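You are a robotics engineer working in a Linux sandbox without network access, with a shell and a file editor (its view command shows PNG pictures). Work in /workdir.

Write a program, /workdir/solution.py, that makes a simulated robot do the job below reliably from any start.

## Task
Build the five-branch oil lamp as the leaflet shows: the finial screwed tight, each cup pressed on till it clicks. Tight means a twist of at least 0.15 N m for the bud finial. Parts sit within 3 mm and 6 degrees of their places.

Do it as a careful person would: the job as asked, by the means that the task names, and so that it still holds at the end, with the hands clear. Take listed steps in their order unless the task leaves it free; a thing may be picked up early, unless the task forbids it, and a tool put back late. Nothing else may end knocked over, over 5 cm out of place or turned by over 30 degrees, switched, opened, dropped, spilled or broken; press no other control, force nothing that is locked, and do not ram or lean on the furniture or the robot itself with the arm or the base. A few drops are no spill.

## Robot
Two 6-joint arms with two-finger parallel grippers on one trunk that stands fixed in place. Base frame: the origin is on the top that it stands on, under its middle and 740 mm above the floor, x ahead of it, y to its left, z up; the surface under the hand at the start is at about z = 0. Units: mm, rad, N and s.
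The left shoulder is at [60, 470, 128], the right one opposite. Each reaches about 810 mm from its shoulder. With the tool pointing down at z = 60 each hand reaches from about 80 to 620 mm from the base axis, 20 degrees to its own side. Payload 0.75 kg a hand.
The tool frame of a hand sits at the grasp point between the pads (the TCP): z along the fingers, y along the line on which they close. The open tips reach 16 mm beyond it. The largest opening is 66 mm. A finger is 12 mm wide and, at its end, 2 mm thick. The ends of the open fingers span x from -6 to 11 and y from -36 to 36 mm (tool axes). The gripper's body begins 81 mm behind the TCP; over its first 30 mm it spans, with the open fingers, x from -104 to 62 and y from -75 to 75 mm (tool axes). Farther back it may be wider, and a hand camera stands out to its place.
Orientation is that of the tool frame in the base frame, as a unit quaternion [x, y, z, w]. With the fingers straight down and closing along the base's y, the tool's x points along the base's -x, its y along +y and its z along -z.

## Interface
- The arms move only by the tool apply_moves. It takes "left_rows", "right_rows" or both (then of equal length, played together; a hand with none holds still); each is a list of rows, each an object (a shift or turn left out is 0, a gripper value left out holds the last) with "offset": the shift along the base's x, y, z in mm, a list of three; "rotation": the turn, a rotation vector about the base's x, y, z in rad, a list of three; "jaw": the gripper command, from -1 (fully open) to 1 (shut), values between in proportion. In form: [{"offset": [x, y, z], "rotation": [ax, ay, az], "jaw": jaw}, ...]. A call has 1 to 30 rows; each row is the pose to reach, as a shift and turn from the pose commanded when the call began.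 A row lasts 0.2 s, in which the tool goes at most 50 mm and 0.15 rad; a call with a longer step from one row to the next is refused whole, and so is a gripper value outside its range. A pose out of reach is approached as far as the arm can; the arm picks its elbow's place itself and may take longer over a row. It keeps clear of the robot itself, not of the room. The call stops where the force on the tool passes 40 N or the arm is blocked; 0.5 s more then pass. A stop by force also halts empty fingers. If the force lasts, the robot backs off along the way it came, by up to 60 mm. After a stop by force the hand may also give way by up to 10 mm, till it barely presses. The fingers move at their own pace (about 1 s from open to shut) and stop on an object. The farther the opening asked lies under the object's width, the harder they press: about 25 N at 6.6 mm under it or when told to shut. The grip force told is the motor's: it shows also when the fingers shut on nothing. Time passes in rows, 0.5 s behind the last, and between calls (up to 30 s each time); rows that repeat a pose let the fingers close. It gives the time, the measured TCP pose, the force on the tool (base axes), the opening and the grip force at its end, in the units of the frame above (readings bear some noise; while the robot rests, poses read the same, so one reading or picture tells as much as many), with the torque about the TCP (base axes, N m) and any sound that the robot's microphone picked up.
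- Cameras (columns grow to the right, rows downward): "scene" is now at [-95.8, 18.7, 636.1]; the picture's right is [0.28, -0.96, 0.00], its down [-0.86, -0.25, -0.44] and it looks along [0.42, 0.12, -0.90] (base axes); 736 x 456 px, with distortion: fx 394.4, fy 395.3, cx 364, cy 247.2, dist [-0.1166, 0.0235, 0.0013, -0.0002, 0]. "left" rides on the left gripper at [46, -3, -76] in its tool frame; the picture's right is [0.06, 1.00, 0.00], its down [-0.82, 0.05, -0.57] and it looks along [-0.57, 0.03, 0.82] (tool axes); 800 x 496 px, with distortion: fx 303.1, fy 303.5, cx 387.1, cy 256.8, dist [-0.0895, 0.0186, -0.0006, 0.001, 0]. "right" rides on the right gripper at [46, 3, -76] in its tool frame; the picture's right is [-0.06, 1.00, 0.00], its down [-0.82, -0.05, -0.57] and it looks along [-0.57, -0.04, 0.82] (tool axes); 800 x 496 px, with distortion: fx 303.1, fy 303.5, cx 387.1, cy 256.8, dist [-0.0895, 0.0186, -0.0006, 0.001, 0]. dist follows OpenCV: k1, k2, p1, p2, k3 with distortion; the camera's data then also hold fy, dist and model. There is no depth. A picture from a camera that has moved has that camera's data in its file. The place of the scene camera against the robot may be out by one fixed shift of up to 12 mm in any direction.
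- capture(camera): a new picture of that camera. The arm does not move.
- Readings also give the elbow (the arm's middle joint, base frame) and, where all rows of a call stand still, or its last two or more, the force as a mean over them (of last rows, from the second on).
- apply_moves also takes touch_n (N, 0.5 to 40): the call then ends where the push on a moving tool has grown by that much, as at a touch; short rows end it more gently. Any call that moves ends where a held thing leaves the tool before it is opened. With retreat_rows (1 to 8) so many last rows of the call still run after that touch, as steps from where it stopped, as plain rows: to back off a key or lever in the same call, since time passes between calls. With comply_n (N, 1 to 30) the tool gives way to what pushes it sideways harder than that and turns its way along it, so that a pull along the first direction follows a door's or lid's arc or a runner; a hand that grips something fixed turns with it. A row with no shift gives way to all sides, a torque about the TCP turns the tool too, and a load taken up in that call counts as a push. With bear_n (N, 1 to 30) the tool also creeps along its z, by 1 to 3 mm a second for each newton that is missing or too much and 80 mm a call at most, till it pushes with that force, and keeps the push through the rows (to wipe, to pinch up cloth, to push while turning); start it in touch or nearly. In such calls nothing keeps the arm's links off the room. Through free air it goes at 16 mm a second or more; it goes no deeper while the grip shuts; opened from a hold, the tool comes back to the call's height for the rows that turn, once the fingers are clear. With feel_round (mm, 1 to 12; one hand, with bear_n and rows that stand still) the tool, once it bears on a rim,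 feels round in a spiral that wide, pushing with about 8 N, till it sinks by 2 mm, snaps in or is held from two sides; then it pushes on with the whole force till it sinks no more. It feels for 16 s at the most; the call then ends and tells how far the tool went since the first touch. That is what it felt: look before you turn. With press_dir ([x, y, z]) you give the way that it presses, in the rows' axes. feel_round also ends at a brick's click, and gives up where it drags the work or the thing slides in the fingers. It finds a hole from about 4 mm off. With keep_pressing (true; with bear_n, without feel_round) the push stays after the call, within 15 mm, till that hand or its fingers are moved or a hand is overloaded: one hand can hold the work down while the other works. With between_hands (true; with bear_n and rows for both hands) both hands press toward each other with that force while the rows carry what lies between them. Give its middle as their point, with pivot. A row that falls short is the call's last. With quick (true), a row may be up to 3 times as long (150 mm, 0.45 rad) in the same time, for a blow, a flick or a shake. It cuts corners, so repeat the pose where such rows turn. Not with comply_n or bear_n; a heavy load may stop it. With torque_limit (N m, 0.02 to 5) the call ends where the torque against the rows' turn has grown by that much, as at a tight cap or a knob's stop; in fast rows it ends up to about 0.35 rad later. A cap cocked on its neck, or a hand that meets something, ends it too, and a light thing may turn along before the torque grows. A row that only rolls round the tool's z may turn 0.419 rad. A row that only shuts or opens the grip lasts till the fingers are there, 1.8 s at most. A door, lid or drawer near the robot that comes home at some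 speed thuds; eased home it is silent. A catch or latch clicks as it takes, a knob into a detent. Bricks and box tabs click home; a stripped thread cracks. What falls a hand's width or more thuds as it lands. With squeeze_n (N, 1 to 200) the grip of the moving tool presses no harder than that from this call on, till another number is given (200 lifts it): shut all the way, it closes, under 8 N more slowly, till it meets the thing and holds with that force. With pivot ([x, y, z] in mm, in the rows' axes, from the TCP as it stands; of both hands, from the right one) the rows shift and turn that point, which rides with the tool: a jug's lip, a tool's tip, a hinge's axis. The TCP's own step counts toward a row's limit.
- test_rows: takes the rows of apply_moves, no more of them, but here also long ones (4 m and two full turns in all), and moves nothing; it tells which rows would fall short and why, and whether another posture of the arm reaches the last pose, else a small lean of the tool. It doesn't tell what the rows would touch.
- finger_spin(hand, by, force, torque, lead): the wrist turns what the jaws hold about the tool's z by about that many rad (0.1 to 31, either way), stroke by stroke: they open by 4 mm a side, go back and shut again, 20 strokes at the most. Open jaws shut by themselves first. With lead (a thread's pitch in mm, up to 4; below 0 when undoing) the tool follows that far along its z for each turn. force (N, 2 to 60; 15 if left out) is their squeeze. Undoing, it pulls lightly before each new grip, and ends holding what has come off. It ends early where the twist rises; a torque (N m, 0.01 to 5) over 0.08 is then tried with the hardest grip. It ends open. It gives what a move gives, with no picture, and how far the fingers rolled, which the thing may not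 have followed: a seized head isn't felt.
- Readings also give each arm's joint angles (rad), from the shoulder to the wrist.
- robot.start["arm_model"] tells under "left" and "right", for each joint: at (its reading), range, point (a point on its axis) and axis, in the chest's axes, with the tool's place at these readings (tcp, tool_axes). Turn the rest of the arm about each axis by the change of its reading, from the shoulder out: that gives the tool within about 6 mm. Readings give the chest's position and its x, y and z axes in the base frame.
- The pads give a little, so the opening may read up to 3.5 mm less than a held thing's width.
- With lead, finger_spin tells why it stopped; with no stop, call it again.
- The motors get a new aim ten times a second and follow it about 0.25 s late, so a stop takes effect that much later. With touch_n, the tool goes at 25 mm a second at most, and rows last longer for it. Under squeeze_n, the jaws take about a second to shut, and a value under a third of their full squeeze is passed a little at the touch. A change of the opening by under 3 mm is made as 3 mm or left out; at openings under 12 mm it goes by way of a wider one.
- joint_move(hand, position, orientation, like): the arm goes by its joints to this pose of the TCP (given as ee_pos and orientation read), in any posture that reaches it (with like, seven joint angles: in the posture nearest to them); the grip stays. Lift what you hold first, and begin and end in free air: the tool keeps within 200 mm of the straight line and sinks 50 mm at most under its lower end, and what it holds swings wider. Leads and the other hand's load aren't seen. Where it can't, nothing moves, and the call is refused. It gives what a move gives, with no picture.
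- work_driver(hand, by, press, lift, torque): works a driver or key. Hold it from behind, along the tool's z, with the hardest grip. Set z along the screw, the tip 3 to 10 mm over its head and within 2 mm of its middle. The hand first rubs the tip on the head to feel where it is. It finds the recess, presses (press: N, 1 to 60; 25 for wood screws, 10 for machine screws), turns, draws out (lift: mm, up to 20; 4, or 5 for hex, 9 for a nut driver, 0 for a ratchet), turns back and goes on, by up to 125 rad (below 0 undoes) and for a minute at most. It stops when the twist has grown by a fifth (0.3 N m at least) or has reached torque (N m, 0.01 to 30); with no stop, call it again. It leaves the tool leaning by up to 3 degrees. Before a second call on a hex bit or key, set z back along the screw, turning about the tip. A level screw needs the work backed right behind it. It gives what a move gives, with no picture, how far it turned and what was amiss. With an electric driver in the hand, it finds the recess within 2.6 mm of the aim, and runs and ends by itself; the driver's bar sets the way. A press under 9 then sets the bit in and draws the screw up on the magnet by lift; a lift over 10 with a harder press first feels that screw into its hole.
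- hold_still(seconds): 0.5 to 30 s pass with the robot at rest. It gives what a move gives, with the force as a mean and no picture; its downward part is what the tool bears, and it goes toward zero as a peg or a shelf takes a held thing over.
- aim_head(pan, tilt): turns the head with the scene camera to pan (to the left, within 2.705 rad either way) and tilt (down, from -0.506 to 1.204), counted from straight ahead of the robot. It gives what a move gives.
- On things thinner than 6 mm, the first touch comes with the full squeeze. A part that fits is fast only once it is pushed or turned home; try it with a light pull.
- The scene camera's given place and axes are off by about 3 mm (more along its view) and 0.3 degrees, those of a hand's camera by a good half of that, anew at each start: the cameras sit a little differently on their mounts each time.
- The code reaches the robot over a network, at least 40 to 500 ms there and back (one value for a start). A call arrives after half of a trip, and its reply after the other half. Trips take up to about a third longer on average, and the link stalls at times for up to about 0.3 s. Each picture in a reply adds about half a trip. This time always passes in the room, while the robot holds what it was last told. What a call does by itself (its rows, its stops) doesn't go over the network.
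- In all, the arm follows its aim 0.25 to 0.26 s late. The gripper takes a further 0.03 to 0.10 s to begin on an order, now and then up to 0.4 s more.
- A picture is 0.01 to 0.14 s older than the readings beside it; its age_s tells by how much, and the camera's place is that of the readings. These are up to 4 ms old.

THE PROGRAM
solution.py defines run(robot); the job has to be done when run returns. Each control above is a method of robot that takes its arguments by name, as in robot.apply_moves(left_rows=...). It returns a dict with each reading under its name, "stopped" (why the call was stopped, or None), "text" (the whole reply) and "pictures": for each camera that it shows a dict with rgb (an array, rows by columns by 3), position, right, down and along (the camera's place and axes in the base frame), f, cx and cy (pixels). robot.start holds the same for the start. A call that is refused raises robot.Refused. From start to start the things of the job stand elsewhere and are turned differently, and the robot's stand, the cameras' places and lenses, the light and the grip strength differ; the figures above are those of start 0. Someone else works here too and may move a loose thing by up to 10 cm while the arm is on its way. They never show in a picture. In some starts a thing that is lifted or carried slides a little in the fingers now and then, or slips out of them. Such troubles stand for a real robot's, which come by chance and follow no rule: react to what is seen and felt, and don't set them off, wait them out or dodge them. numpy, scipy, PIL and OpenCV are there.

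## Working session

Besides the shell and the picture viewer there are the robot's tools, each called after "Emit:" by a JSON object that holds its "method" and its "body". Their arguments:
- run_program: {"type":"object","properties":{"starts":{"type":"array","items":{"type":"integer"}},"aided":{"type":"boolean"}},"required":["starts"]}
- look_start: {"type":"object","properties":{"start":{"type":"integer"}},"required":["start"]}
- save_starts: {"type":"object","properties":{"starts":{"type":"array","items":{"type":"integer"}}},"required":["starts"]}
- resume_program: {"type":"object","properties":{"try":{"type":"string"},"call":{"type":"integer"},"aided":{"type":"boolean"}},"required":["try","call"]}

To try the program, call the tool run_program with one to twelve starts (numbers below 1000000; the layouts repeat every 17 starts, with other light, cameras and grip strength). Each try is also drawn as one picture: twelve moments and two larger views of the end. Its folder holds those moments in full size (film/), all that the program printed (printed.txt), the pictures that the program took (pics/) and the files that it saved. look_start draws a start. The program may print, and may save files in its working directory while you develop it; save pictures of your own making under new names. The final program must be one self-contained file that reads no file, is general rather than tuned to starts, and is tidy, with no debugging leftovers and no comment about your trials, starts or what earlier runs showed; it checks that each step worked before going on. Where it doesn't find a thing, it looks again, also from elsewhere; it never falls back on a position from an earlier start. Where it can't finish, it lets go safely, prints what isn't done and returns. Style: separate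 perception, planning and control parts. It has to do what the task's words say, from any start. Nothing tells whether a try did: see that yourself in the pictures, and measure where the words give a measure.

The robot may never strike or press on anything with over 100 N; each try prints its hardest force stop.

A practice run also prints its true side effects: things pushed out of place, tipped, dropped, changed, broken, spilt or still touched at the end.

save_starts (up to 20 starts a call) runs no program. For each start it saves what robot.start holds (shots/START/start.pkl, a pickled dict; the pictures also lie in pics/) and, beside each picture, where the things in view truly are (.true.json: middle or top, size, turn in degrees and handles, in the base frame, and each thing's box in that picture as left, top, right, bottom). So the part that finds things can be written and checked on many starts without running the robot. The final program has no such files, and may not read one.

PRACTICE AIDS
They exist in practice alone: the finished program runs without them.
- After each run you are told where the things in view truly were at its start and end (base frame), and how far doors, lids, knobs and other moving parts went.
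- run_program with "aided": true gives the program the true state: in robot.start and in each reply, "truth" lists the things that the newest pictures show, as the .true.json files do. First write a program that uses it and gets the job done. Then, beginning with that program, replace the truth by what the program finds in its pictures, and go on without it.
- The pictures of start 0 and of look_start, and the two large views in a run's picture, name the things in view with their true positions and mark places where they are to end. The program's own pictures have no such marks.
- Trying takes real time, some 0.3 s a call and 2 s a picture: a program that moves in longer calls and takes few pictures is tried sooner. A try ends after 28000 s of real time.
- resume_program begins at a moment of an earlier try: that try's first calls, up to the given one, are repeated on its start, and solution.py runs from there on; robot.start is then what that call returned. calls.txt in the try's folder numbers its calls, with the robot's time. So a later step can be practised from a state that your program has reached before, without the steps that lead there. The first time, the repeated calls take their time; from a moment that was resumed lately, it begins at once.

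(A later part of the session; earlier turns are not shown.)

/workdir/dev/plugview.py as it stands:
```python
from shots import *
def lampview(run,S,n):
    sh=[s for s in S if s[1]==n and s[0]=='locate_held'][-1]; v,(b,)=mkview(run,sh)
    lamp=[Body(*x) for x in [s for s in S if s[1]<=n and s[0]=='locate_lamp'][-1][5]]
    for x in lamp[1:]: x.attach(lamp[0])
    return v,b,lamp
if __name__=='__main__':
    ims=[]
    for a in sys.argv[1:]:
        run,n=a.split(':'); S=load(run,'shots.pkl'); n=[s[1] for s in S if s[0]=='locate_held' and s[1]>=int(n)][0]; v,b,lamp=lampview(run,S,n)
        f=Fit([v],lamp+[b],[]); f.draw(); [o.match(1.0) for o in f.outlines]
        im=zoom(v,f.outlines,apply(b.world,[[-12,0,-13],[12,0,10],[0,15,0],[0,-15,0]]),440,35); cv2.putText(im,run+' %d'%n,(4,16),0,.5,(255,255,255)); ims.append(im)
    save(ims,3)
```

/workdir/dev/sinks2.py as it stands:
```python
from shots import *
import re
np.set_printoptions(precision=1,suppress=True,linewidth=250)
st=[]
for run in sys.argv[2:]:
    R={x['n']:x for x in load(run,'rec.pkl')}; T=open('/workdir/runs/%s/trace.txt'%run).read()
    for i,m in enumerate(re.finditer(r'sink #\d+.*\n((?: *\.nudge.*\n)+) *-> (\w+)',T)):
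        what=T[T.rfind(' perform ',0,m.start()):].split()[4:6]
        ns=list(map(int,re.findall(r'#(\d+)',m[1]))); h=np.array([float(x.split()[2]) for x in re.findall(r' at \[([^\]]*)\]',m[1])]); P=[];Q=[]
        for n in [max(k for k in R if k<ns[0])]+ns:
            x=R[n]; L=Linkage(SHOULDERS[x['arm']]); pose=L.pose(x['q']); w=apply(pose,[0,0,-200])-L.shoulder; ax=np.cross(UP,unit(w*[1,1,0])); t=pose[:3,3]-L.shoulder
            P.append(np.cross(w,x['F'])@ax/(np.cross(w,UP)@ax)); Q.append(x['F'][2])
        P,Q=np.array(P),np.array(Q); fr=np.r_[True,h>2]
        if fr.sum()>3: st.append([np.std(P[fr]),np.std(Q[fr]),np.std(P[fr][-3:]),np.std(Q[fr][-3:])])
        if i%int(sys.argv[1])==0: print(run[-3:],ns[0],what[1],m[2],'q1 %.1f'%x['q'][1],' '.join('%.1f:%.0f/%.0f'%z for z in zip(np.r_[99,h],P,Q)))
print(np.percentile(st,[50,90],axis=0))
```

```bash
cd /workdir/dev; python sinks2.py 2 036_start13 036_start16 036_start5 | cut -c1-260; grep -h "confirm scroll" ../runs/036*/trace.txt | head -40
```

```text
t13 56 stem True q1 0.2 99.0:-7/4 8.4:-8/4 5.9:-7/4 2.4:-8/4 2.4:-6/2 1.7:-7/3 1.1:-6/4 0.5:-7/3 -1.4:-6/4 -3.6:-7/3 -4.8:-7/3
t13 150 stem True q1 -0.0 99.0:2/4 9.4:2/3 5.6:3/4 3.4:4/4 1.9:3/3 1.1:2/4 -1.1:3/5 -1.3:2/4 -1.7:5/7 -4.9:2/4
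t13 222 finial False q1 0.7 99.0:2/2 2.9:2/3 1.1:8/10
t13 269 finial False q1 0.3 99.0:1/-9 8.9:2/-6 7.9:0/3 3.9:1/4 2.1:1/1 1.1:4/7 -0.6:1/4 -2.6:-4/2 -2.8:4/9 -2.9:7/13
t13 287 finial False q1 0.3 99.0:-6/3 9.2:-6/3 6.7:-7/4 2.9:-6/5 2.4:-5/5 2.3:-5/6 2.3:-2/7 2.3:-2/7 2.3:-2/9 2.2:-0/10 2.2:0/10 2.2:1/10 2.2:4/12 2.2:4/12 2.3:5/13 2.2:7/14 2.2:7/14
t13 320 finial False q1 0.3 99.0:-1/-9 7.5:1/-2 5.3:-0/-1 2.8:0/4 2.4:1/-2 2.0:0/2 0.7:1/4 -1.1:1/5 -1.9:5/9 -2.2:7/15
t13 344 finial False q1 0.4 99.0:3/3 5.0:3/3 1.3:2/3 0.8:2/3 0.6:10/12
t13 391 finial True q1 0.3 99.0:1/-10 12.3:2/2 9.9:2/4 7.5:0/1 2.8:2/5 2.3:3/4 1.5:1/4 -0.8:1/4 -1.2:1/4 -3.5:5/9
t13 576 branch True q1 0.5 99.0:3/4 3.6:3/4 0.9:2/3 -0.9:8/9
t13 634 branch True q1 0.3 99.0:-8/-0 -5.0:-7/0 -7.5:-5/2 -9.9:-5/1 -12.3:-5/2 -14.1:-3/4 -15.5:-1/5
t13 685 branch True q1 0.8 99.0:-5/-1 1.0:-6/-2 0.6:-6/-2 0.6:-5/-2 -0.8:-6/-2
t13 736 branch False q1 0.1 99.0:7/0 -2.5:7/2 -2.5:9/4 -2.5:11/6 -2.6:14/10
t13 758 branch True q1 0.1 99.0:-6/-1 -7.3:-3/1 -9.9:-2/2 -12.5:-3/2 -14.5:-3/1 -15.9:1/4
t13 856 branch False q1 0.5 99.0:-7/-6 -8.7:-5/1 -11.1:-6/-0 -12.2:-5/-0 -13.1:-2/2 -13.1:-0/4 -13.1:1/5 -13.0:5/7 -12.9:6/8 -13.0:8/9
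t13 924 branch True q1 -0.1 99.0:-6/-7 9.9:-6/1 8.1:-7/-3 7.4:-6/1 4.6:-6/0 3.5:-4/2 0.3:-5/1 0.1:-6/-1 0.4:-5/1 -0.1:-5/1 -0.9:-5/1 -1.8:-2/3
t13 993 branch True q1 0.3 99.0:3/3 4.1:3/3 2.0:2/2 1.2:3/3 0.2:4/4 -1.3:6/7
t13 1049 branch True q1 -0.1 99.0:3/-3 12.0:3/2 10.1:2/-2 9.8:3/3 5.8:2/4 4.3:3/4 3.1:4/5 0.2:4/5 0.2:2/4 0.2:3/4 0.2:3/5 0.0:2/5 -0.1:3/6 -0.4:3/6 -1.6:5/8
t13 1089 branch True q1 0.6 99.0:2/3 3.2:3/3 1.4:3/3 0.3:3/4 -0.1:6/6 -0.7:11/13
t13 1157 branch True q1 -0.1 99.0:-5/-3 11.2:-4/3 9.3:-6/-0 4.7:-6/1 4.4:-4/1 1.9:-6/0 1.2:-4/2 0.6:-3/2 -0.6:-2/2 -1.4:-4/2
t13 1205 branch True q1 0.7 99.0:-6/2 9.3:-5/3 9.1:-5/2 5.0:-5/-2 3.7:-5/2 1.2:-4/2 1.1:-4/0 -1.2:-4/3
t13 1275 branch False q1 0.6 99.0:-5/3 7.8:-5/2 5.4:-5/2 4.2:-5/1 3.3:-5/2 2.9:-3/2 0.4:-5/2 0.3:-2/5 0.3:-2/3 -0.9:-4/1 -0.9:-3/4 -0.9:-4/4 -0.9:-3/-0 -0.7:-4/0 -0.7:-3/2 -0.7:-2/4 -0.7:-1/7
t13 1356 branch True q1 0.6 99.0:2/2 3.2:3/4 2.1:3/3 -0.5:5/6
t13 1412 branch False q1 0.7 99.0:-5/3 4.3:-6/1 3.2:-5/1 2.3:-5/2 -0.0:-5/2 -0.1:-3/4 -0.3:-3/4 -0.4:-0/6
t13 1472 cup True q1 0.3 99.0:-5/2 8.9:-5/0 8.3:-5/2 6.8:-5/2 5.2:-3/3 1.4:-4/1 -0.5:-4/2 -1.2:-5/1 -1.0:-4/0 -0.8:-4/1 -2.7:-5/1 -3.7:-5/1
t13 1579 cup True q1 -0.2 99.0:-6/0 6.8:-5/2 3.6:-5/2 2.2:-4/2 0.7:-4/2 -0.2:-5/2 -1.9:-5/2 -2.0:-4/1 -2.4:-2/4 -2.9:-3/3 -4.0:-3/2
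t13 1684 cup True q1 0.7 99.0:-6/2 5.6:-5/2 5.7:-5/-1 1.3:-5/2 0.8:-5/-3 1.8:-5/-0 0.4:-5/0 0.6:-4/0 -0.8:-5/2 -0.7:-5/2 -0.8:-4/2 -2.9:-5/1 -2.7:-4/1 -2.4:-4/2 -2.5:-4/1 -4.3:-4/2
t16 87 stem True q1 0.1 99.0:-7/3 6.8:-8/3 3.7:-7/3 2.9:-8/2 1.3:-8/2 0.8:-7/3 0.7:-7/0 -0.8:-5/3 -0.8:-7/3 -0.8:-5/2 -1.2:-3/6 -1.2:-2/6 -3.3:-4/2 -4.4:-4/3
t16 174 stem True q1 -0.1 99.0:-6/3 9.1:-4/5 4.5:-5/4 2.5:-5/3 2.3:-5/3 1.2:-5/3 -0.2:-5/3 -0.4:-5/3 -0.5:-6/1 -0.8:-5/3 -1.3:-4/4 -1.4:-4/4 -1.5:-3/5 -1.6:-3/6 -1.6:0/7 -4.7:-4/3
t16 260 finial False q1 0.3 99.0:3/4 2.3:2/3 0.7:4/4 0.2:12/12
t16 306 finial True q1 0.3 99.0:0/-10 12.1:1/0 8.9:1/3 6.3:0/-1 4.5:1/2 0.8:2/5 -1.0:1/3 -1.3:3/4 -1.9:2/4 -3.9:5/6
t16 494 branch True q1 0.4 99.0:2/3 3.3:3/4 1.5:3/4 -0.1:5/6 -0.5:9/10
t16 556 branch True q1 0.4 99.0:-7/-1 -10.5:-6/0 -13.0:-6/0 -14.8:-4/2
t16 606 branch True q1 0.4 99.0:2/2 1.9:2/3 1.5:2/2 0.3:2/3 -0.5:3/4
t16 655 branch False q1 -0.1 99.0:3/-3 -1.6:3/1 -1.4:4/2 -2.1:2/2 -2.2:2/3 -2.4:10/9 -2.5:13/12
t16 701 branch True q1 -0.1 99.0:3/-3 15.8:2/4 14.4:2/3 10.0:2/4 7.8:3/4 3.7:1/3 1.4:1/3 0.6:2/4 -0.8:3/4 -0.9:2/4 -1.1:2/3
t16 725 branch True q1 -0.1 99.0:-6/1 11.0:-7/0 9.2:-6/-0 5.2:-7/-0 3.4:-7/-1 1.5:-7/-0 1.6:-5/-1 0.3:-5/1 0.2:-5/-0 -1.5:-6/0
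t16 757 branch False q1 0.2 99.0:3/3 1.8:3/4 0.9:7/8 0.8:11/11
t16 802 branch False q1 -0.1 99.0:1/-4 -2.3:2/0 -2.6:6/3 -2.8:14/12
t16 822 branch False q1 -0.1 99.0:3/-3 -2.7:4/0 -2.9:6/2 -3.1:15/12
t16 848 branch False q1 -0.1 99.0:2/-4 -2.9:3/-1 -2.6:5/5 -2.8:15/12
t16 867 branch True q1 -0.1 99.0:2/-3 -3.8:2/-3 -4.1:8/6 -4.9:9/7 -8.8:9/6 -11.2:10/8 -14.8:14/13
t16 915 branch False q1 0.2 99.0:3/4 3.0:4/4 1.5:5/6 0.2:7/8 0.1:10/11
t16 964 branch False q1 0.1 99.0:2/-3 -7.0:3/1 -8.6:7/6 -11.5:7/6 -14.2:11/10
t16 1017 branch False q1 0.3 99.0:4/1 15.4:3/4 12.5:2/2 8.6:2/3 6.9:3/4 2.4:2/3 2.0:3/4 0.2:3/3 -0.2:7/8
t16 1090 branch False q1 0.4 99.0:3/-2 10.4:1/-2 7.5:2/2 5.5:3/4 1.9:2/3 0.1:1/3 -0.3:7/9
t16 1120 branch False q1 0.3 99.0:-6/-1 7.3:-6/-1 5.8:-5/-1 2.7:-5/-0 1.3:-5/-0 0.1:-4/0 -0.0:-3/1 -0.1:-5/0 -0.2:-3/2 -0.2:-3/2 -0.5:0/3
t16 1160 branch True q1 0.5 99.0:3/3 3.4:2/2 0.2:1/1 -0.9:4/4
t16 1224 branch False q1 0.3 99.0:-6/-5 14.8:-6/-0 12.6:-6/0 11.1:-5/0 9.2:-6/-1 6.0:-5/0 3.3:-5/0 2.1:-4/1 1.1:-5/-0 0.1:-4/0 -0.4:-3/2 -0.4:-2/2 -0.1:-2/1 0.0:-2/3 0.0:-2/2 0.0:-4/-1 0.0:-4/0 -0.1:-2/3 -0.1:-2/3 -0.2:-0/4
t16 1312 branch True q1 0.4 99.0:3/3 2.2:2/3 0.2:2/2 -0.1:2/2 -1.0:8/8
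t16 1376 branch False q1 0.3 99.0:-6/-0 10.7:-5/-0 9.1:-5/0 4.8:-6/-1 4.0:-5/-0 4.2:-5/-0 0.9:-6/-1 1.4:-4/0 0.4:-4/-0 -0.1:-6/-4 0.1:-5/-3 0.2:-4/-2 0.0:-4/-0 -0.2:-3/1 -0.2:-4/1 -0.1:-3/0 -0.2:-2/2 -0.2:-3/1 -0.2:-1/3 -0.5:-1/2 -0.5:-1/2 -0.4:3/5
t16 1419 branch True q1 0.3 99.0:1/2 9.5:2/3 8.6:3/3 5.1:3/3 2.7:3/3 0.8:2/3 0.8:2/3 -0.7:3/5 -0.7:2/1 -0.8:3/5 -1.6:2/1
t16 1498 branch True q1 0.5 99.0:3/3 4.1:2/3 0.7:1/2 0.3:2/2 -1.1:4/5
t16 1562 branch True q1 0.3 99.0:-6/0 11.3:-6/0 8.2:-5/-0 6.7:-5/1 4.7:-4/1 0.9:-5/0 1.0:-4/-0 -0.0:-5/-0 0.1:-4/0 -0.5:-3/1 -0.4:-4/1 -0.4:-3/2 -0.4:-2/3 -0.3:-1/4 -0.5:-1/3 -0.8:0/4 -1.2:0/4
t16 1629 branch False q1 0.4 99.0:2/-3 -1.4:1/-4 -1.1:1/-4 -1.1:2/-0 -1.2:2/2 -1.5:3/2 -1.5:5/6 -1.6:7/8 -2.2:7/8
t16 1667 branch False q1 0.4 99.0:2/-3 -0.1:2/0 -0.8:2/-2 -0.8:1/-2 -0.9:1/-1 -1.1:1/2 -1.8:2/3 -2.8:3/4 -2.9:7/7
t16 1715 branch True q1 0.3 99.0:4/0 13.5:3/2 12.7:2/3 9.9:2/3 6.4:3/4 4.0:3/3 2.5:3/3 -0.7:1/2 -1.0:2/3 -1.3:7/8
t16 1769 branch True q1 0.5 99.0:6/6 5.5:11/11 2.8:9/9 2.2:12/13 0.7:14/14 -0.8:13/13
t16 1816 branch False q1 0.4 99.0:2/-3 1.5:2/-1 1.4:0/0 1.2:2/3 -0.7:2/-1 -0.9:3/4 -1.3:4/5 -1.4:8/9 -1.5:9/11
t16 1863 branch False q1 0.4 99.0:2/-2 0.7:1/-4 0.7:2/0 0.5:3/2 -0.1:2/0 -0.3:1/-0 -0.4:3/2 -1.4:1/2 -1.9:3/4 -2.3:7/8
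t16 1912 branch True q1 0.3 99.0:-7/-0 13.6:-6/-0 13.2:-5/0 10.1:-5/-0 8.1:-5/-0 4.6:-5/0 2.2:-4/1 2.2:-5/-0 1.1:-4/1 0.9:-4/0 -1.1:-4/-0
t16 1983 branch True q1 0.4 99.0:3/-2 16.3:1/0 12.8:1/0 9.4:2/3 7.7:3/4 5.0:2/3 1.4:2/3 0.6:2/3 -0.6:2/3 -1.9:2/3
t16 2018 branch True q1 0.3 99.0:-6/0 10.5:-6/-0 8.8:-6/-0 6.7:-5/-0 2.8:-6/-1 2.5:-5/-0 2.9:-4/-1 1.9:-5/-0 1.2:-5/0 1.0:-3/1 -0.4:-5/-0 -0.3:-4/0 -0.2:-3/1 -2.1:-3/1
t16 2055 branch True q1 0.4 99.0:-6/0 14.1:-6/-2 9.5:-5/0 8.5:-4/1 6.0:-5/0 3.4:-3/2 2.4:-3/2 1.5:-4/0 -1.5:-5/-0
t16 2133 branch True q1 0.5 99.0:3/4 2.9:3/3 1.3:3/3 0.4:3/4 -0.4:7/7
t16 2199 branch True q1 0.3 99.0:-7/-6 13.8:-6/-0 11.9:-5/0 8.8:-5/-1 7.5:-5/-0 5.0:-5/-0 3.4:-4/1 0.8:-5/-0 0.3:-4/0 0.4:-5/-1 -1.3:-5/0
t16 2230 branch True q1 0.4 99.0:2/1 14.4:2/1 8.5:2/4 7.3:3/4 3.2:3/4 -0.1:1/3 -0.3:3/3 -1.5:4/5
t16 2296 branch False q1 0.4 99.0:1/-4 -0.6:1/-4 -1.5:1/-3 -1.5:2/2 -1.6:2/3 -1.7:4/4 -1.8:7/9
t16 2341 branch False q1 0.4 99.0:2/-0 15.9:2/-1 14.1:2/3 9.9:2/3 6.8:2/3 4.9:1/2 3.1:3/4 1.7:3/3 -0.6:4/5 -0.8:6/7
t16 2397 branch False q1 0.7 99.0:-6/2 8.7:-6/2 6.1:-6/1 3.2:-5/2 1.0:-5/2 1.1:-5/-0 1.0:-5/2 0.8:-3/3 0.5:-3/3 -0.4:-1/5 -0.3:-1/1 -0.3:-1/3 -0.1:-1/0 -0.2:-0/4 -0.1:-1/-1 -0.1:-1/0 -0.0:0/3 -0.0:-0/2 -0.1:-0/5 -0.2:1/7
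t16 2464 branch False q1 0.6 99.0:-6/0 9.7:-5/2 7.7:-5/2 4.2:-5/2 2.8:-4/2 0.9:-3/3 0.9:-3/2 0.7:-1/5 -0.1:-1/4 -0.1:-3/2 -0.0:-2/2 -0.0:-2/3 -0.1:-0/3 -0.1:-2/2 -0.0:0/5 -0.1:0/5 -0.3:1/5 -0.4:1/4 -0.6:3/7
t16 2542 branch True q1 -0.1 99.0:4/4 4.2:4/4 0.9:4/4 0.2:6/7 -0.5:16/17
t16 2617 branch True q1 0.7 99.0:1/-6 8.2:3/2 3.1:2/4 2.5:1/1 1.6:2/-4 1.6:3/-1 0.2:2/0 -1.2:1/-1
t16 2667 cup True q1 0.2 99.0:-5/2 6.8:-5/0 6.3:-3/2 4.1:-4/1 -0.3:-3/2 -0.6:-5/1 -0.5:-4/0 -0.4:-5/0 -0.8:-3/1 -2.7:-4/1 -2.7:-5/1 -2.8:-3/2 -4.1:-3/2
t16 2767 cup True q1 0.6 99.0:-6/3 9.2:-5/2 3.4:-6/1 3.0:-4/4 3.3:-4/0 2.4:-4/2 1.7:-3/3 -1.0:-5/2 -0.7:-5/2 -0.7:-3/2 -3.2:-4/3
t16 2876 cup True q1 0.2 99.0:4/4 3.9:3/3 1.5:3/3 0.0:6/7 -0.3:12/13
rt5 62 stem True q1 0.2 99.0:0/4 10.2:1/3 7.2:-0/4 4.2:-0/3 1.1:-1/3 0.5:-2/3 -1.3:-1/2 -1.9:-1/3 -2.3:-1/3 -3.9:1/4 -7.4:-1/3
rt5 152 stem True q1 0.2 99.0:-5/5 9.9:-7/5 6.1:-6/1 3.9:-7/2 2.0:-6/4 0.9:-5/6 0.8:-5/5 -1.0:-6/4 -2.8:-5/5 -2.8:-5/4 -2.8:-5/-4 -2.7:-4/1 -2.7:-3/4 -3.5:-3/4 -5.2:-2/4
rt5 240 finial True q1 0.5 99.0:-6/7 9.2:-7/7 5.7:-6/-4 5.6:-5/7 2.0:-6/6 2.0:-6/5 1.7:-4/5 -0.5:-4/7 -0.9:-3/6 -4.3:-5/6
rt5 436 branch False q1 -0.1 99.0:4/5 2.9:3/4 1.2:2/3 0.3:5/6 -0.2:15/16
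rt5 498 branch True q1 0.3 99.0:3/3 4.5:3/3 2.0:2/2 1.2:3/3 0.3:2/2 -0.9:7/8
rt5 547 branch True q1 0.1 99.0:5/-3 -3.7:5/-0 -4.4:9/7 -5.8:11/9 -7.4:10/8 -11.7:8/7 -14.6:9/7
rt5 597 branch False q1 0.4 99.0:5/-3 -6.1:7/4 -9.2:9/7 -10.8:9/7 -12.7:8/6 -14.4:15/14
rt5 658 branch False q1 0.1 99.0:3/-2 9.8:3/3 7.8:3/4 3.9:2/4 2.2:2/4 0.8:2/4 0.0:2/4 -0.4:3/5 -0.7:7/9
rt5 706 branch False q1 0.7 99.0:-6/1 6.7:-6/1 6.8:-4/0 3.3:-5/1 -0.4:-7/-0 -0.3:-5/0 -0.5:-4/-2 -0.3:-3/-2 -0.5:-3/3 -0.8:-4/-1 -0.6:-3/-3 -0.4:-3/-2 -0.6:-1/4 -0.6:-3/-1 -0.6:-3/2 -0.6:-2/-0 -0.6:-3/2 -0.6:-1/3 -0.7:-0/3 -0.7:2/5
rt5 785 branch False q1 0.7 99.0:-5/2 9.9:-4/-1 8.8:-5/1 5.5:-5/-2 0.5:-4/-3 0.9:-5/-4 1.2:-3/-0 0.2:-4/2 -0.6:-3/-0 -0.7:-3/2 -0.7:-4/0 -0.8:-2/-1 -0.8:-2/2 -0.8:-2/0 -0.8:0/5
rt5 864 branch False q1 0.3 99.0:4/4 2.0:3/3 0.7:3/3 0.5:8/8 0.5:12/13
rt5 935 branch True q1 0.9 99.0:2/-4 9.3:1/1 7.3:2/1 4.4:1/3 -0.8:2/2 -0.9:3/-1 -0.9:2/5 -1.0:2/3 -1.0:1/3
rt5 1010 branch False q1 0.9 99.0:2/-5 10.4:1/0 6.0:1/-5 3.0:1/2 0.8:1/4 0.3:1/3 -0.1:4/7
rt5 1081 branch False q1 0.7 99.0:-7/1 7.4:-6/1 2.9:-6/0 3.1:-6/1 3.2:-5/0 3.3:-5/-1 3.4:-4/-1 1.8:-4/1 -0.1:-4/2 -0.1:-3/3 -0.2:-4/1 -0.2:-3/3 -0.2:-2/3 -0.2:-2/4 -0.2:-1/5
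rt5 1157 branch False q1 0.7 99.0:-6/1 11.2:-5/1 7.6:-6/0 3.8:-6/0 1.2:-5/0 0.3:-6/-0 0.3:-4/2 0.3:-5/-1 0.4:-4/2 0.3:-2/4 0.3:-3/3 0.3:-2/4 0.3:-1/4 0.2:-1/4 0.3:-1/5 0.3:-2/-1 0.4:-1/-2 0.4:2/1 0.4:2/2 0.4:3/8
rt5 1201 branch True q1 0.8 99.0:2/-3 10.2:1/-3 6.3:1/4 6.2:3/4 -0.1:1/2 -0.3:1/-2 -0.4:1/1 -1.4:3/7
rt5 1270 branch False q1 0.7 99.0:-7/1 7.2:-6/1 5.9:-6/-1 4.9:-5/2 4.9:-4/2 4.5:-4/2 0.2:-5/1 0.0:-4/1 -0.1:-2/4 -0.0:-3/0 -0.1:-3/2 -0.1:-1/4 -0.1:-1/4 -0.1:-1/5
rt5 1346 branch False q1 0.7 99.0:-7/1 10.1:-6/-2 10.3:-4/-0 4.4:-5/1 4.1:-5/0 -0.3:-5/1 -0.5:-4/-1 -0.1:-5/-6 0.1:-4/-1 -0.2:-3/1 -0.4:-3/3 -0.4:-2/2 -0.5:-1/5
[[0.7 1.1 0.6 0.5]
 [1.  3.9 1.  2.5]]
    confirm scroll branch v555 True 230.08 0.74 [-0.29  0.13 -0.07] 3.20
    confirm scroll branch v605 True 226.72 0.95 [ 0.04  0.04 -0.34] 2.68
    confirm scroll branch v675 True 197.12 0.75 [-0.41  0.15 -0.06] 3.23
    confirm scroll branch v725 True 218.54 0.83 [-0.07  0.16  0.28] 3.21
    confirm scroll branch v643 True 187.70 0.97 [ 0.23 -0.25 -0.1 ] 3.22
    confirm scroll branch v766 True 222.54 0.89 [-0.24  0.3  -0.14] 3.04
    confirm scroll branch v868 True 233.44 0.76 [-0.21  0.16  0.08] 3.19
    confirm scroll branch v1179 True 231.29 0.98 [ 0.11 -0.21 -0.32] 2.47
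    confirm scroll branch v1449 True 209.33 0.93 [ 0.12 -0.17  0.4 ] 2.81
   confirm scroll branch v1469 True 683.43 0.86 [0.16 0.21 0.22] 2.99
   confirm scroll branch v1524 True 829.85 0.90 [ 0.37 -0.24  0.31] 3.05
   confirm scroll branch v1576 True 840.69 0.88 [-0.03 -0.03 -0.02] 2.90
   confirm scroll branch v1628 True 999.58 0.92 [ 0.12 -0.41 -0.03] 2.93
   confirm scroll branch v1681 True 1036.78 0.93 [ 0.07  0.24 -0.29] 2.91
    confirm scroll branch v562 True 185.66 0.91 [ 0.15 -0.19 -0.19] 2.72
    confirm scroll branch v876 True 218.75 0.94 [ 0.16 -0.25  0.1 ] 2.92
    confirm scroll branch v971 True 181.26 0.81 [ 0.05 -0.06  0.29] 3.06
    confirm scroll branch v2375 True 173.25 0.81 [-0.07 -0.08  0.15] 2.77
    confirm scroll branch v2643 True 189.47 0.88 [-0.03 -0.32  0.2 ] 2.69
   confirm scroll branch v2664 True 577.22 0.77 [ 0.33 -0.07  0.41] 2.83
   confirm scroll branch v2718 True 756.53 0.84 [ 0.23 -0.43  0.24] 3.24
   confirm scroll branch v2764 True 900.77 0.87 [ 0.04  0.28 -0.46] 2.59
   confirm scroll branch v2820 True 933.99 0.86 [ 0.15 -0.22  0.17] 3.05
   confirm scroll branch v2904 True 853.41 0.86 [-0.   -0.17  0.04] 3.15
    confirm scroll branch v556 True 221.23 0.96 [ 0.18 -0.05 -0.22] 2.26
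    confirm scroll branch v605 True 203.93 0.83 [-0.48  0.14 -0.19] 3.24
    confirm scroll branch v683 True 222.59 0.75 [-0.37  0.26 -0.11] 3.41
    confirm scroll branch v559 True 222.98 0.94 [ 0.01 -0.27 -0.02] 3.05
    confirm scroll branch v689 True 183.67 0.90 [-0.03 -0.14  0.36] 3.28
    confirm scroll branch v742 True 209.29 0.85 [-0.06  0.29 -0.1 ] 3.00
    confirm scroll branch v855 True 186.69 0.87 [-0.48  0.07 -0.7 ] 3.09
    confirm scroll branch v922 True 189.02 0.80 [-0.24  0.16 -0.11] 3.19
   confirm scroll branch v941 True 446.41 0.86 [0.03 0.18 0.05] 3.01
   confirm scroll branch v987 True 828.42 0.90 [-0.05  0.15 -0.25] 2.90
   confirm scroll branch v1035 True 908.96 0.93 [ 0.06 -0.31 -0.07] 3.04
   confirm scroll branch v1088 True 889.67 0.91 [ 0.06  0.55 -0.91] 2.33
   confirm scroll branch v1150 True 939.43 0.93 [ 0.06 -0.24 -0.21] 2.84
    confirm scroll branch v494 False 211.79 0.23 [-0.17 -0.39  0.21] 1.53
```

```bash
cd /workdir; cat src/40_vision.py; sed -n '/^def settle/,$p;/^def resting_doubt/,/^$/p' src/50_finding.py | head -60
```

```text
# ======================================================================================
# Perception, part 1: fitting shapes to the edges in pictures
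# ======================================================================================


def sample(image, columns, rows):
    return cv2.remap(image, np.float32(columns), np.float32(rows), cv2.INTER_LINEAR,
                     borderMode=cv2.BORDER_REPLICATE)


def saturate(value, knee):
    return value ** 2 / (value ** 2 + knee ** 2)


def camera_pose(picture):
    pose = shift(*picture["position"])
    axes = np.array([picture["right"], picture["down"], picture["along"]]).T
    pose[:3, :3] = Rotation.from_matrix(axes).as_matrix()
    return pose


class View(Frame):
    """A picture and the pose of its camera. Screens are bodies that only block the sight."""

    def __init__(self, picture, pose, parent=None):
        super().__init__(pose, parent)
        self.focal = np.array([picture["f"], picture.get("fy", picture["f"])])
        self.centre = np.array([picture["cx"], picture["cy"]])
        self.distortion = np.array(picture.get("dist", np.zeros(5)), float)
        self.rgb = np.asarray(picture["rgb"])
        self.size = np.array(self.rgb.shape[1::-1])
        self.screens = []
        red, green, blue = cv2.split(cv2.GaussianBlur(np.float32(self.rgb), (0, 0), 0.55))
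        chroma = cv2.GaussianBlur(red - (green + blue) / 2, (0, 0), 0.6)
        luma = 0.3 * red + 0.59 * green + 0.11 * blue
        glare = 0.25 * np.clip((red - 235) / 18, 0, 1)
        warmth = np.clip(2 * chroma / (red + green + blue + 20) + glare, -0.05, 0.3)
        warmth += 0.12 * np.clip(((green + 8) / (blue + 8) - 1.55) / 0.4, 0, 1)
        self.channels = cv2.merge([luma, chroma, warmth])

    def to_pixels(self, local):
        k1, k2, p1, p2, k3 = self.distortion
        x, y = np.moveaxis(local[..., :2] / np.maximum(local[..., 2:], 1.0), -1, 0)
        r2 = np.minimum(x * x + y * y, 4.0)
        radial = 1 + r2 * (k1 + r2 * (k2 + r2 * k3))
        bent = np.stack([x * radial + 2 * p1 * x * y + p2 * (r2 + 2 * x * x),
                         y * radial + p1 * (r2 + 2 * y * y) + 2 * p2 * x * y], -1)
        return bent * self.focal + self.centre

    def project(self, points):
        return self.to_pixels(apply(inverse(self.world), points))

    def shows(self, points, border=4):
        local = apply(inverse(self.world), points)
        pixels = self.to_pixels(local)
        inside = ((pixels > border) & (pixels < self.size - 1 - border)).all(-1)
        return inside & (local[..., 2] > 0.4 * norm(local, axis=-1))

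    def rays(self, pixels):
        matrix = np.array([[self.focal[0], 0, self.centre[0]], [0, self.focal[1], self.centre[1]], [0, 0, 1]])
        flat = cv2.undistortPoints(np.float64(pixels).reshape(-1, 1, 2), matrix, self.distortion)[:, 0]
        return np.c_[flat, np.ones(len(flat))] @ self.world[:3, :3].T

    def on_level(self, pixels, z):
        eye, rays = self.world[:3, 3], self.rays(pixels)
        return eye + rays * ((z - eye[2]) / np.minimum(rays[:, 2:], -1e-3))

    def slopes(self, pixels, blur):
        """Gradients of log brightness and of warmth at rows of pixels, scaled to the height of a step."""
        low = np.int32(np.clip([pixels[..., k].min() - 3 * blur for k in (0, 1)], 0, self.size - 4))
        high = np.int32(np.clip([pixels[..., k].max() + 3 * blur for k in (0, 1)], low + 4, self.size))
        window = self.channels[low[1]:high[1], low[0]:high[0]]
        image = cv2.GaussianBlur(cv2.merge([np.log(window[..., 0] + 20), window[..., 2]]), (0, 0), blur)
        gain = 2.5 * np.hypot(blur, 1) / 8
        slopes = cv2.merge([cv2.Sobel(image, cv2.CV_32F, dx, 1 - dx, scale=gain) for dx in (1, 0)])
        return sample(slopes, pixels[..., 0] - low[0], pixels[..., 1] - low[1])

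    def hidden(self, points, bodies):
        eye = self.world[:3, 3]
        hidden = np.zeros(len(points), bool)
        rays = unit(points - eye)
        for body in list(bodies) + self.screens:
            toward = body.middle - eye
            near = np.flatnonzero(~hidden & (norm(np.cross(rays, toward), axis=1) < body.shape.radius + 3))
            if len(near):
                back = inverse(body.world)
                margin = 1.2 if body in self.screens else -0.3
                hidden[near] = body.shape.hides(apply(back, eye), apply(back, points[near]), margin)
        return hidden


class Outline:
    """The pieces of edge by which one body should show in one view."""

    SPACING = 3.0

    def __init__(self, view, body, scenery):
        self.view, self.body = view, body
        eye = apply(inverse(body.world), view.world[:3, 3])
        spacing = max(self.SPACING * norm(eye - body.shape.middle) / view.focal[0], 0.7)
        points, tangents, outsides, kinds = body.shape.edges(eye, spacing)
        world = apply(body.world, points)
        pixels = view.project(world)
        along, outward = (view.project(apply(body.world, points + 0.1 * v)) - pixels for v in (tangents, outsides))
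        normals = unit(along)[:, ::-1] * [1, -1]
        normals *= np.where((normals * outward).sum(1) < 0, -1, 1)[:, None]
        lengths = np.minimum(norm(along, axis=1) * 10 * spacing / self.SPACING, 1.5)
        keep = np.flatnonzero(view.shows(world) & (lengths > 0.15))
        keep = keep[~view.hidden(world[keep], scenery)]
        self.points, self.normals, self.kinds, self.lengths = points[keep], normals[keep], kinds[keep], lengths[keep]
        self.targets = self.trust = None

    def pixels(self):
        return self.view.project(apply(self.body.world, self.points))

    def motion(self, doubts, count):
        """How the pixels move with each of so many unknowns: an array of pieces x 2 x unknowns."""
        world = apply(self.body.world, self.points)
        moved = self.view.project(world[:, None] + 0.01 * np.eye(4, 3))
        flow = np.moveaxis(moved[:, :3] - moved[:, 3:], 1, 2) / 0.01
        twists = np.zeros((6, count))
        for sign, frames in ((1, self.body.chain()), (-1, self.view.chain())):
            twists += sum(sign * adjoint(frame.world) @ doubts[frame] for frame in frames if frame in doubts)
        return np.concatenate([flow, np.cross(world[:, None], flow)], 2) @ twists

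    def match(self, reach):
        """Picks for each piece the likeliest edge of the picture along its normal."""
        pixels = self.pixels()
        offsets = np.arange(-2 * reach - 2.5, 2 * reach + 2.6, 0.5)
        line = pixels[:, None] + offsets[:, None] * self.normals[:, None]
        aside = (self.normals[:, ::-1] * [1, -1])[:, None]
        profile = sum(sample(self.view.channels, *np.moveaxis(line + k * aside, -1, 0)) for k in (-1, 0, 1)) / 3
        slope = profile[:, 5:-3] - profile[:, 3:-5]
        strength = np.hypot(slope[..., 0], 1.3 * slope[..., 1])
        level = (profile[:, 8:, 0] + profile[:, :-8, 0]) / 2 + 20
        quality = saturate(strength / level, 0.07)
        cooling = np.clip((profile[:, :-8, 2] - profile[:, 8:, 2]) / 0.14, 0, 1)
        kinds, offsets = self.kinds[:, None], offsets[4:-4]
        quality *= np.where(kinds == BRASS, 0.35 + 0.65 * cooling, np.where(kinds == DARK, slope[..., 0] < 0, 0.6))
        peak = np.zeros(strength.shape, bool)
        peak[:, 1:-1] = (strength[:, 1:-1] > strength[:, :-2]) & (strength[:, 1:-1] >= strength[:, 2:])
        quality *= peak
        best = np.clip((quality * np.exp(-0.5 * (offsets / reach) ** 2)).argmax(1), 1, len(offsets) - 2)
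        piece = np.arange(len(best))
        before, at, after = (strength[piece, best + k] for k in (-1, 0, 1))
        fine = np.clip(0.25 * (after - before) / np.maximum(2 * at - before - after, 1e-6), -0.25, 0.25)
        self.targets = pixels + (offsets[best] + fine)[:, None] * self.normals
        self.trust = quality[piece, best]

    def misses(self):
        return ((self.targets - self.pixels()) * self.normals).sum(1)

    def confirmed(self):
        """The length of outline, in pieces, that lies on edges of the picture."""
        return (self.lengths * np.minimum(self.trust / 0.15, 1) * (abs(self.misses()) < 1.0)).sum()

    def scores(self, pixels, pieces, blur):
        """How well each of many placings (rows of pixels) of the given pieces meets edges."""
        slope = self.view.slopes(pixels, blur)
        normals, kinds = np.float32(self.normals[pieces]), self.kinds[pieces]
        light = slope[..., 0] * normals[:, 0] + slope[..., 2] * normals[:, 1]
        warm = np.maximum(-slope[..., 1] * normals[:, 0] - slope[..., 3] * normals[:, 1], 0)
        light = np.where(kinds == DARK, np.maximum(-light, 0), abs(light))
        lengths = self.lengths[pieces]
        return (light / (light + 0.3)) @ (lengths * np.where(kinds == DARK, 1.3, 0.45)) \
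            + (warm / (warm + 0.15)) @ (lengths * (kinds == BRASS))


class Fit:
    """Moves frames, within their doubts, till the bodies lie on the pictures' edges.

    Each doubt maps frames to columns of twists; the frames of one doubt move together.
    """

    PIXEL_NOISE = 0.9
    # Rounds of the search: least doubt, blur and scatter in pixels, placings tried and kept.
    ROUNDS = ((14, 9, 20, 1200, 40), (14, 9, 9, 800, 30), (2.4, 4, 6, 500, 24), (2.4, 4, 4, 400, 16),
              (1.2, 2, 2.5, 400, 10), (1.2, 2, 1.5, 300, 6), (0.6, 1, 0.9, 300, 4), (0.6, 1, 0.5, 200, 1))

    def __init__(self, views, bodies, doubts, scenery=()):
        self.views, self.bodies = views, list(bodies)
        self.scenery = self.bodies + [body for body in scenery if body not in self.bodies]
        firsts = np.cumsum([0] + [next(iter(doubt.values())).shape[1] for doubt in doubts])
        self.state = np.zeros(firsts[-1])
        self.doubts = {frame: np.zeros((6, firsts[-1])) for doubt in doubts for frame in doubt}
        for doubt, first, last in zip(doubts, firsts, firsts[1:]):
            for frame, columns in doubt.items():
                self.doubts[frame][:, first:last] = columns
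        self.origins = {frame: frame.pose for frame in self.doubts}
        self.information = np.eye(len(self.state))
        self.expected = 0 * self.state
        self.outlines = []

    def place(self, state):
        self.state = state
        for frame, columns in self.doubts.items():
            frame.pose = self.origins[frame] @ from_twist(columns @ state)

    def motion(self, outline):
        return outline.motion(self.doubts, len(self.state))

    def undo(self):
        self.place(0 * self.state)

    def draw(self):
        outlines = [Outline(view, body, self.scenery) for view in self.views for body in self.bodies
                    if view.shows(body.points[::7]).any()]
        self.outlines = [outline for outline in outlines if len(outline.points) > 3]

    def search(self, pieces=260):
        """A coarse random search over the doubts that narrows round the best placings."""
        self.draw()
        if not self.outlines:
            return self
        random = np.random.default_rng(0)
        share = min(1.0, pieces / sum(len(outline.points) for outline in self.outlines))
        picks = [random.permutation(len(o.points))[:max(int(share * len(o.points)), 2)] for o in self.outlines]
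        bases = [np.float32(o.pixels()[pick]) for o, pick in zip(self.outlines, picks)]
        motions = [np.float32(self.motion(o)[pick]) for o, pick in zip(self.outlines, picks)]
        flat = np.concatenate(motions).reshape(-1, len(self.state))
        moved = max(np.count_nonzero(abs(flat).sum(1)) / 2, 1)
        power, axes = np.linalg.eigh(flat.T @ flat / moved)
        pixels_per_sigma = np.sqrt(np.maximum(power, 1e-9))
        best = np.zeros((1, len(self.state)))
        rounds = [entry for entry in self.ROUNDS if entry[0] < pixels_per_sigma.max()]
        for number, (_, blur, scatter, count, kept) in enumerate(rounds):
            scatter, count = (scatter, count) if number else (np.inf, 2 * count)
            noise = random.normal(size=(count, len(self.state))) * np.minimum(scatter / pixels_per_sigma, 1.2)
            steps = np.r_[best, 0 * best[:1], best[np.arange(count) % len(best)]
                          + noise * (pixels_per_sigma > 0.4 * blur) @ axes.T]
            score = -0.35 * ((self.state + steps) ** 2).sum(1)
            for outline, pick, base, motion in zip(self.outlines, picks, bases, motions):
                pixels = base + (np.float32(steps) @ motion.reshape(-1, len(self.state)).T).reshape(len(steps), -1, 2)
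                score = score + outline.scores(pixels, pick, blur)
            best = steps[np.argsort(-score)[:kept]]
        self.place(self.state + best[0])
        return self

    def refine(self, reaches=((3.0, 2.0), (1.5, 1.0))):
        """Robust least squares on matched edges; the outlines are redrawn for each group."""
        for group in reaches:
            self.draw()
            if not self.outlines:
                break
            rows = np.concatenate([np.einsum("na,nak->nk", o.normals, self.motion(o)) for o in self.outlines])
            for reach in group:
                for outline in self.outlines:
                    outline.match(reach)
                misses = np.concatenate([o.misses() for o in self.outlines])
                trust = np.concatenate([o.trust * o.lengths for o in self.outlines]) / self.PIXEL_NOISE ** 2
                step = 0 * self.state
                for scale in (0.8, 0.5, 0.4, 0.4):
                    weights = trust / (1 + ((misses - rows @ step) / (scale * reach)) ** 2)
                    self.information = rows.T @ (rows * weights[:, None]) + np.eye(len(step))
                    step = np.linalg.solve(self.information, rows.T @ (weights * misses) + self.expected - self.state)
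                self.place(self.state + step)
        return self

    def solve(self):
        return self.search().refine()

    def chosen(self, body, view):
        return [outline for outline in self.outlines if body in (None, outline.body) and view in (None, outline.view)]

    def length(self, body=None, view=None):
        """How many pieces of outline are in sight."""
        return sum(outline.lengths.sum() for outline in self.chosen(body, view))

    def support(self, body=None, view=None):
        """The share of the expected outline that was found."""
        return sum(outline.confirmed() for outline in self.chosen(body, view)) / max(self.length(body, view), 1.0)
def resting_doubt(body, sideways, spin):
    height, tilt = (0, 0) if stands_plainly(body) else (2.0, 0.1)
    turnable = body.shape.period or 0.1 < lean(body.world) < 3
    return body.doubt([sideways, sideways, height], [tilt, tilt, spin * bool(turnable)], shift(*body.middle))

def settle(body, poses, play, views, scenery, riders=None):
    """Fits the body, within its play, from each of the poses on, and leaves it where it meets the pictures best."""
    outcomes = []
    for body.pose in poses:
        fit = Fit(views, riders or [body], [body.doubt(*play)], scenery).refine([(3, 2, 1)])
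        outcomes.append((fit.support(), body.pose))
    body.pose = max(outcomes, key=lambda outcome: outcome[0])[1]


def spin_to_fit(body, views, scenery):
    """Turns a body with sockets or facets about its axis to where they show."""
    poses = [body.pose @ turn(z=body.shape.period * k / 7) for k in (0, 1, -1, 2, -2, 3, -3)]
    settle(body, poses, ([0.5, 0.5, 0], [0, 0, 0.06]), views, scenery)


def silhouette(view, body):
    """The body's soft mask in the picture, and the pixel at the mask's top left corner."""
    local = apply(inverse(view.world), body.points)
    pixels = np.clip(view.to_pixels(local), -40, view.size + 40)
    gap = int(np.clip(7 * view.focal[0] / max(local[:, 2].mean(), 1), 2, 20)) + 1
    corner = np.int32(np.floor(pixels.min(0))) - gap - 1
    columns, rows = np.int32(2 * (pixels - corner) + 1).T
    mask = np.zeros([(cells.max() // 2 + gap + 2) * 2 for cells in (rows, columns)], np.uint8)
    mask[rows, columns] = 1
    mask = cv2.morphologyEx(mask, cv2.MORPH_CLOSE, cv2.getStructuringElement(cv2.MORPH_ELLIPSE, (4 * gap + 1,) * 2))
    return cv2.resize(np.float32(mask), None, fx=0.5, fy=0.5, interpolation=cv2.INTER_AREA), corner


class Scan:
    """Sorts a picture's pixels by colour, against that of the table top, and explains them by shapes."""

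    MARGIN = 160
    SMALLEST_PATCH = 230.0  # square mm
    LEAST_MERIT = 0.85

    def __init__(self, view):
        self.view = view
        red, green, blue = cv2.split(np.log(cv2.GaussianBlur(np.float32(view.rgb), (0, 0), 0.7) + 8))
        colours = cv2.merge([red - green, green - blue, red])
        grid = np.mgrid[4:view.size[0]:12, 4:view.size[1]:12].reshape(2, -1).T
        columns, rows = grid[within_reach(view.on_level(grid, 0))].T
        samples = colours[rows, columns]
        greener_half = samples[samples[:, 0] <= np.median(samples[:, 0])]
        self.redder, self.yellower, self.lighter = cv2.split(colours - np.median(greener_half, axis=0))
        self.evidence = None

    def largest_patch(self, mask, level):
        """The outline, cast on a level, of the largest patch that reaches into the working area."""
        mask = cv2.morphologyEx(np.uint8(mask), cv2.MORPH_OPEN, np.ones((5, 5)))
        contours = cv2.findContours(mask, cv2.RETR_EXTERNAL, cv2.CHAIN_APPROX_SIMPLE)[0]
        for contour in sorted(contours, key=cv2.contourArea, reverse=True):
            points = self.view.on_level(contour[:, 0], level)
            if cv2.contourArea(contour) > 1500 and (norm(points[:, :2] - [350, 0], axis=1) < 400).any():
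                return points[:, :2]
        return None
```

```bash
cd /workdir/dev; cat plugfit.py; cat shots.py; cat ed.py; ls ../runs | tail -5; grep -h "track v" ../runs/037*/trace.txt | head -40 | cut -c1-130
```

```text
from plugview import *
np.set_printoptions(precision=2,suppress=True,linewidth=200)
run=sys.argv[1]; a,b_=map(int,sys.argv[2:4]); S=load(run,'shots.pkl'); K=np.array([1,1,1,57.3,57.3,57.3])
for n in [s[1] for s in S if s[0]=='locate_held' and a<=s[1]<=b_]:
    v,b,lamp=lampview(run,S,n); hub=[x for x in lamp if x.shape is HUB][0]
    tip=b.world@shift(z=-13); s=min(SOCKETS,key=lambda s:norm((hub.world@s-tip)[:3,3])); seat=hub.world@s
    k=to_twist(inverse(seat)@tip)*K
    v.screens+=[b]
    f=Fit([v],lamp,[lamp[0].doubt(1.5,0.01,seat)]).refine(((4,3,2),(1.5,1,1)))
    print(n,'kin',k,'vis',to_twist(inverse(hub.world@s)@tip)*K,'%.2f'%f.support(),'hub %.0f %.2f'%(f.length(hub),f.support(hub)))
from core import *
cv2.setNumThreads(1)
class U(pickle.Unpickler):
    def persistent_load(s,k): return None if k=="robot" else globals()[k.replace("Worker","Fitter")]
def load(run,name): return U(open('/workdir/runs/%s/%s'%(run,name),'rb')).load()
def mkview(run,sh):
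    tag,n,meta,world,screens,bodies=sh
    v=View(dict(meta,rgb=cv2.imread('/workdir/runs/%s/v%d.png'%(run,n))[...,::-1]),world); v.screens=[Body(*s) for s in screens]; v.n=n
    return v,[Body(*b) for b in bodies]
def show(run,ns,size=330,which=-1,pad=40):
    ims=[]
    for n in ns:
        sh=[s for s in load(run,'shots.pkl') if s[1]==n][-1]; v,bs=mkview(run,sh); f=Fit([v],bs,[]); f.draw(); [o.match(1.0) for o in f.outlines]
        im=zoom(v,f.outlines,bs[which].points,size,pad); cv2.putText(im,str(n),(4,16),0,.5,(255,255,255)); ims.append(im)
    return ims
def save(ims,cols=4,p='/workdir/tmp/m.png'):
    ims=ims+[0*ims[0]]*(-len(ims)%cols); cv2.imwrite(p,np.vstack([np.hstack(ims[i:i+cols]) for i in range(0,len(ims),cols)])[...,::-1])
if __name__=='__main__': ims=show(sys.argv[1],list(map(int,sys.argv[2:]))); save(ims,min(4,len(ims)))
def scene(run,k=-1,head=np.eye(4)):
    p=sorted(glob.glob('/workdir/runs/%s/pics/*scene.json'%run))[k]; d=json.load(open(p)); d['rgb']=np.ascontiguousarray(cv2.imread(p[:-4]+'png')[...,::-1])
    return View(d,head@camera_pose(d))
def edit(p,*pairs):
    p='/workdir/'+p; s=open(p).read()
    for a,b in zip(pairs[::2],pairs[1::2]):
        assert s.count(a)==1,(s.count(a),a); s=s.replace(a,b)
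    open(p,'w').write(s)
def method(p,name,new):
    """replace def name(...) (top level or method) by new text"""
    import re
    p='/workdir/'+p; L=open(p).read().split('\n')
    idx=[i for i,l in enumerate(L) if re.match(r'\s*def %s\('%name,l)]; assert len(idx)==1,(name,idx)
    i=idx[0]; ind=len(L[i])-len(L[i].lstrip()); j=i+1
    while j<len(L) and (not L[j].strip() or len(L[j])-len(L[j].lstrip())>ind): j+=1
    while not L[j-1].strip(): j-=1
    new=new.strip('\n')
    L[i:j+(0 if new else 1)]=new.split('\n') if new else []; open(p,'w').write('\n'.join(L))
036_start5
036_start6
036_start8
037_start6
038_start6
 track v456 tip [ 2.61 -0.21  9.    0.58 -1.25 -0.01] sup 0.83 0.83 sw 0.2
 track v458 tip [-3.22  0.91 10.02  0.85  0.48  0.08] sup 0.82 0.84 sw -0.4
 track v460 tip [-1.92  0.62  8.15  0.7   0.01  0.1 ] sup 0.79 0.83 sw 0.2
 track v462 tip [ 1.51 -0.06  3.67  0.52 -0.59  0.09] sup 0.81 0.82 sw -0.0
 track v464 tip [-0.35  0.44  2.96  0.49  0.1  -0.2 ] sup 0.83 0.82 sw -0.1
 track v466 tip [ 0.73  0.33  0.03  0.42 -0.24 -0.31] sup 0.84 0.82 sw 0.3
 track v468 tip [-0.26  0.48 -0.49  0.61  0.08 -0.28] sup 0.85 0.83 sw -0.0
 track v470 tip [-0.84  0.54 -0.37  0.67  0.35 -0.31] sup 0.84 0.83 sw -0.1
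 track v472 tip [-1.25  0.56 -0.31  0.81  1.16 -0.23] sup 0.84 0.84 sw -0.7
 track v474 tip [-1.27  0.54 -0.29  0.76  1.23 -0.39] sup 0.85 0.83 sw -0.1
 track v476 tip [-0.62  0.19 -0.2   0.86  1.7  -0.42] sup 0.87 0.83 sw -0.7
 track v478 tip [-0.35  0.09 -0.13  0.9   1.65 -0.4 ] sup 0.86 0.82 sw -0.0
 track v480 tip [-0.34  0.04  0.01  0.87  1.78 -0.41] sup 0.89 0.83 sw -0.2
 track v482 tip [-0.51 -0.01  0.24  0.87  2.11 -0.43] sup 0.86 0.82 sw -0.3
 track v484 tip [-0.51 -0.08  0.44  0.78  2.37 -0.44] sup 0.88 0.84 sw -0.3
 track v486 tip [-0.93  0.02  0.58  0.87  2.74 -0.48] sup 0.88 0.83 sw -0.3
```

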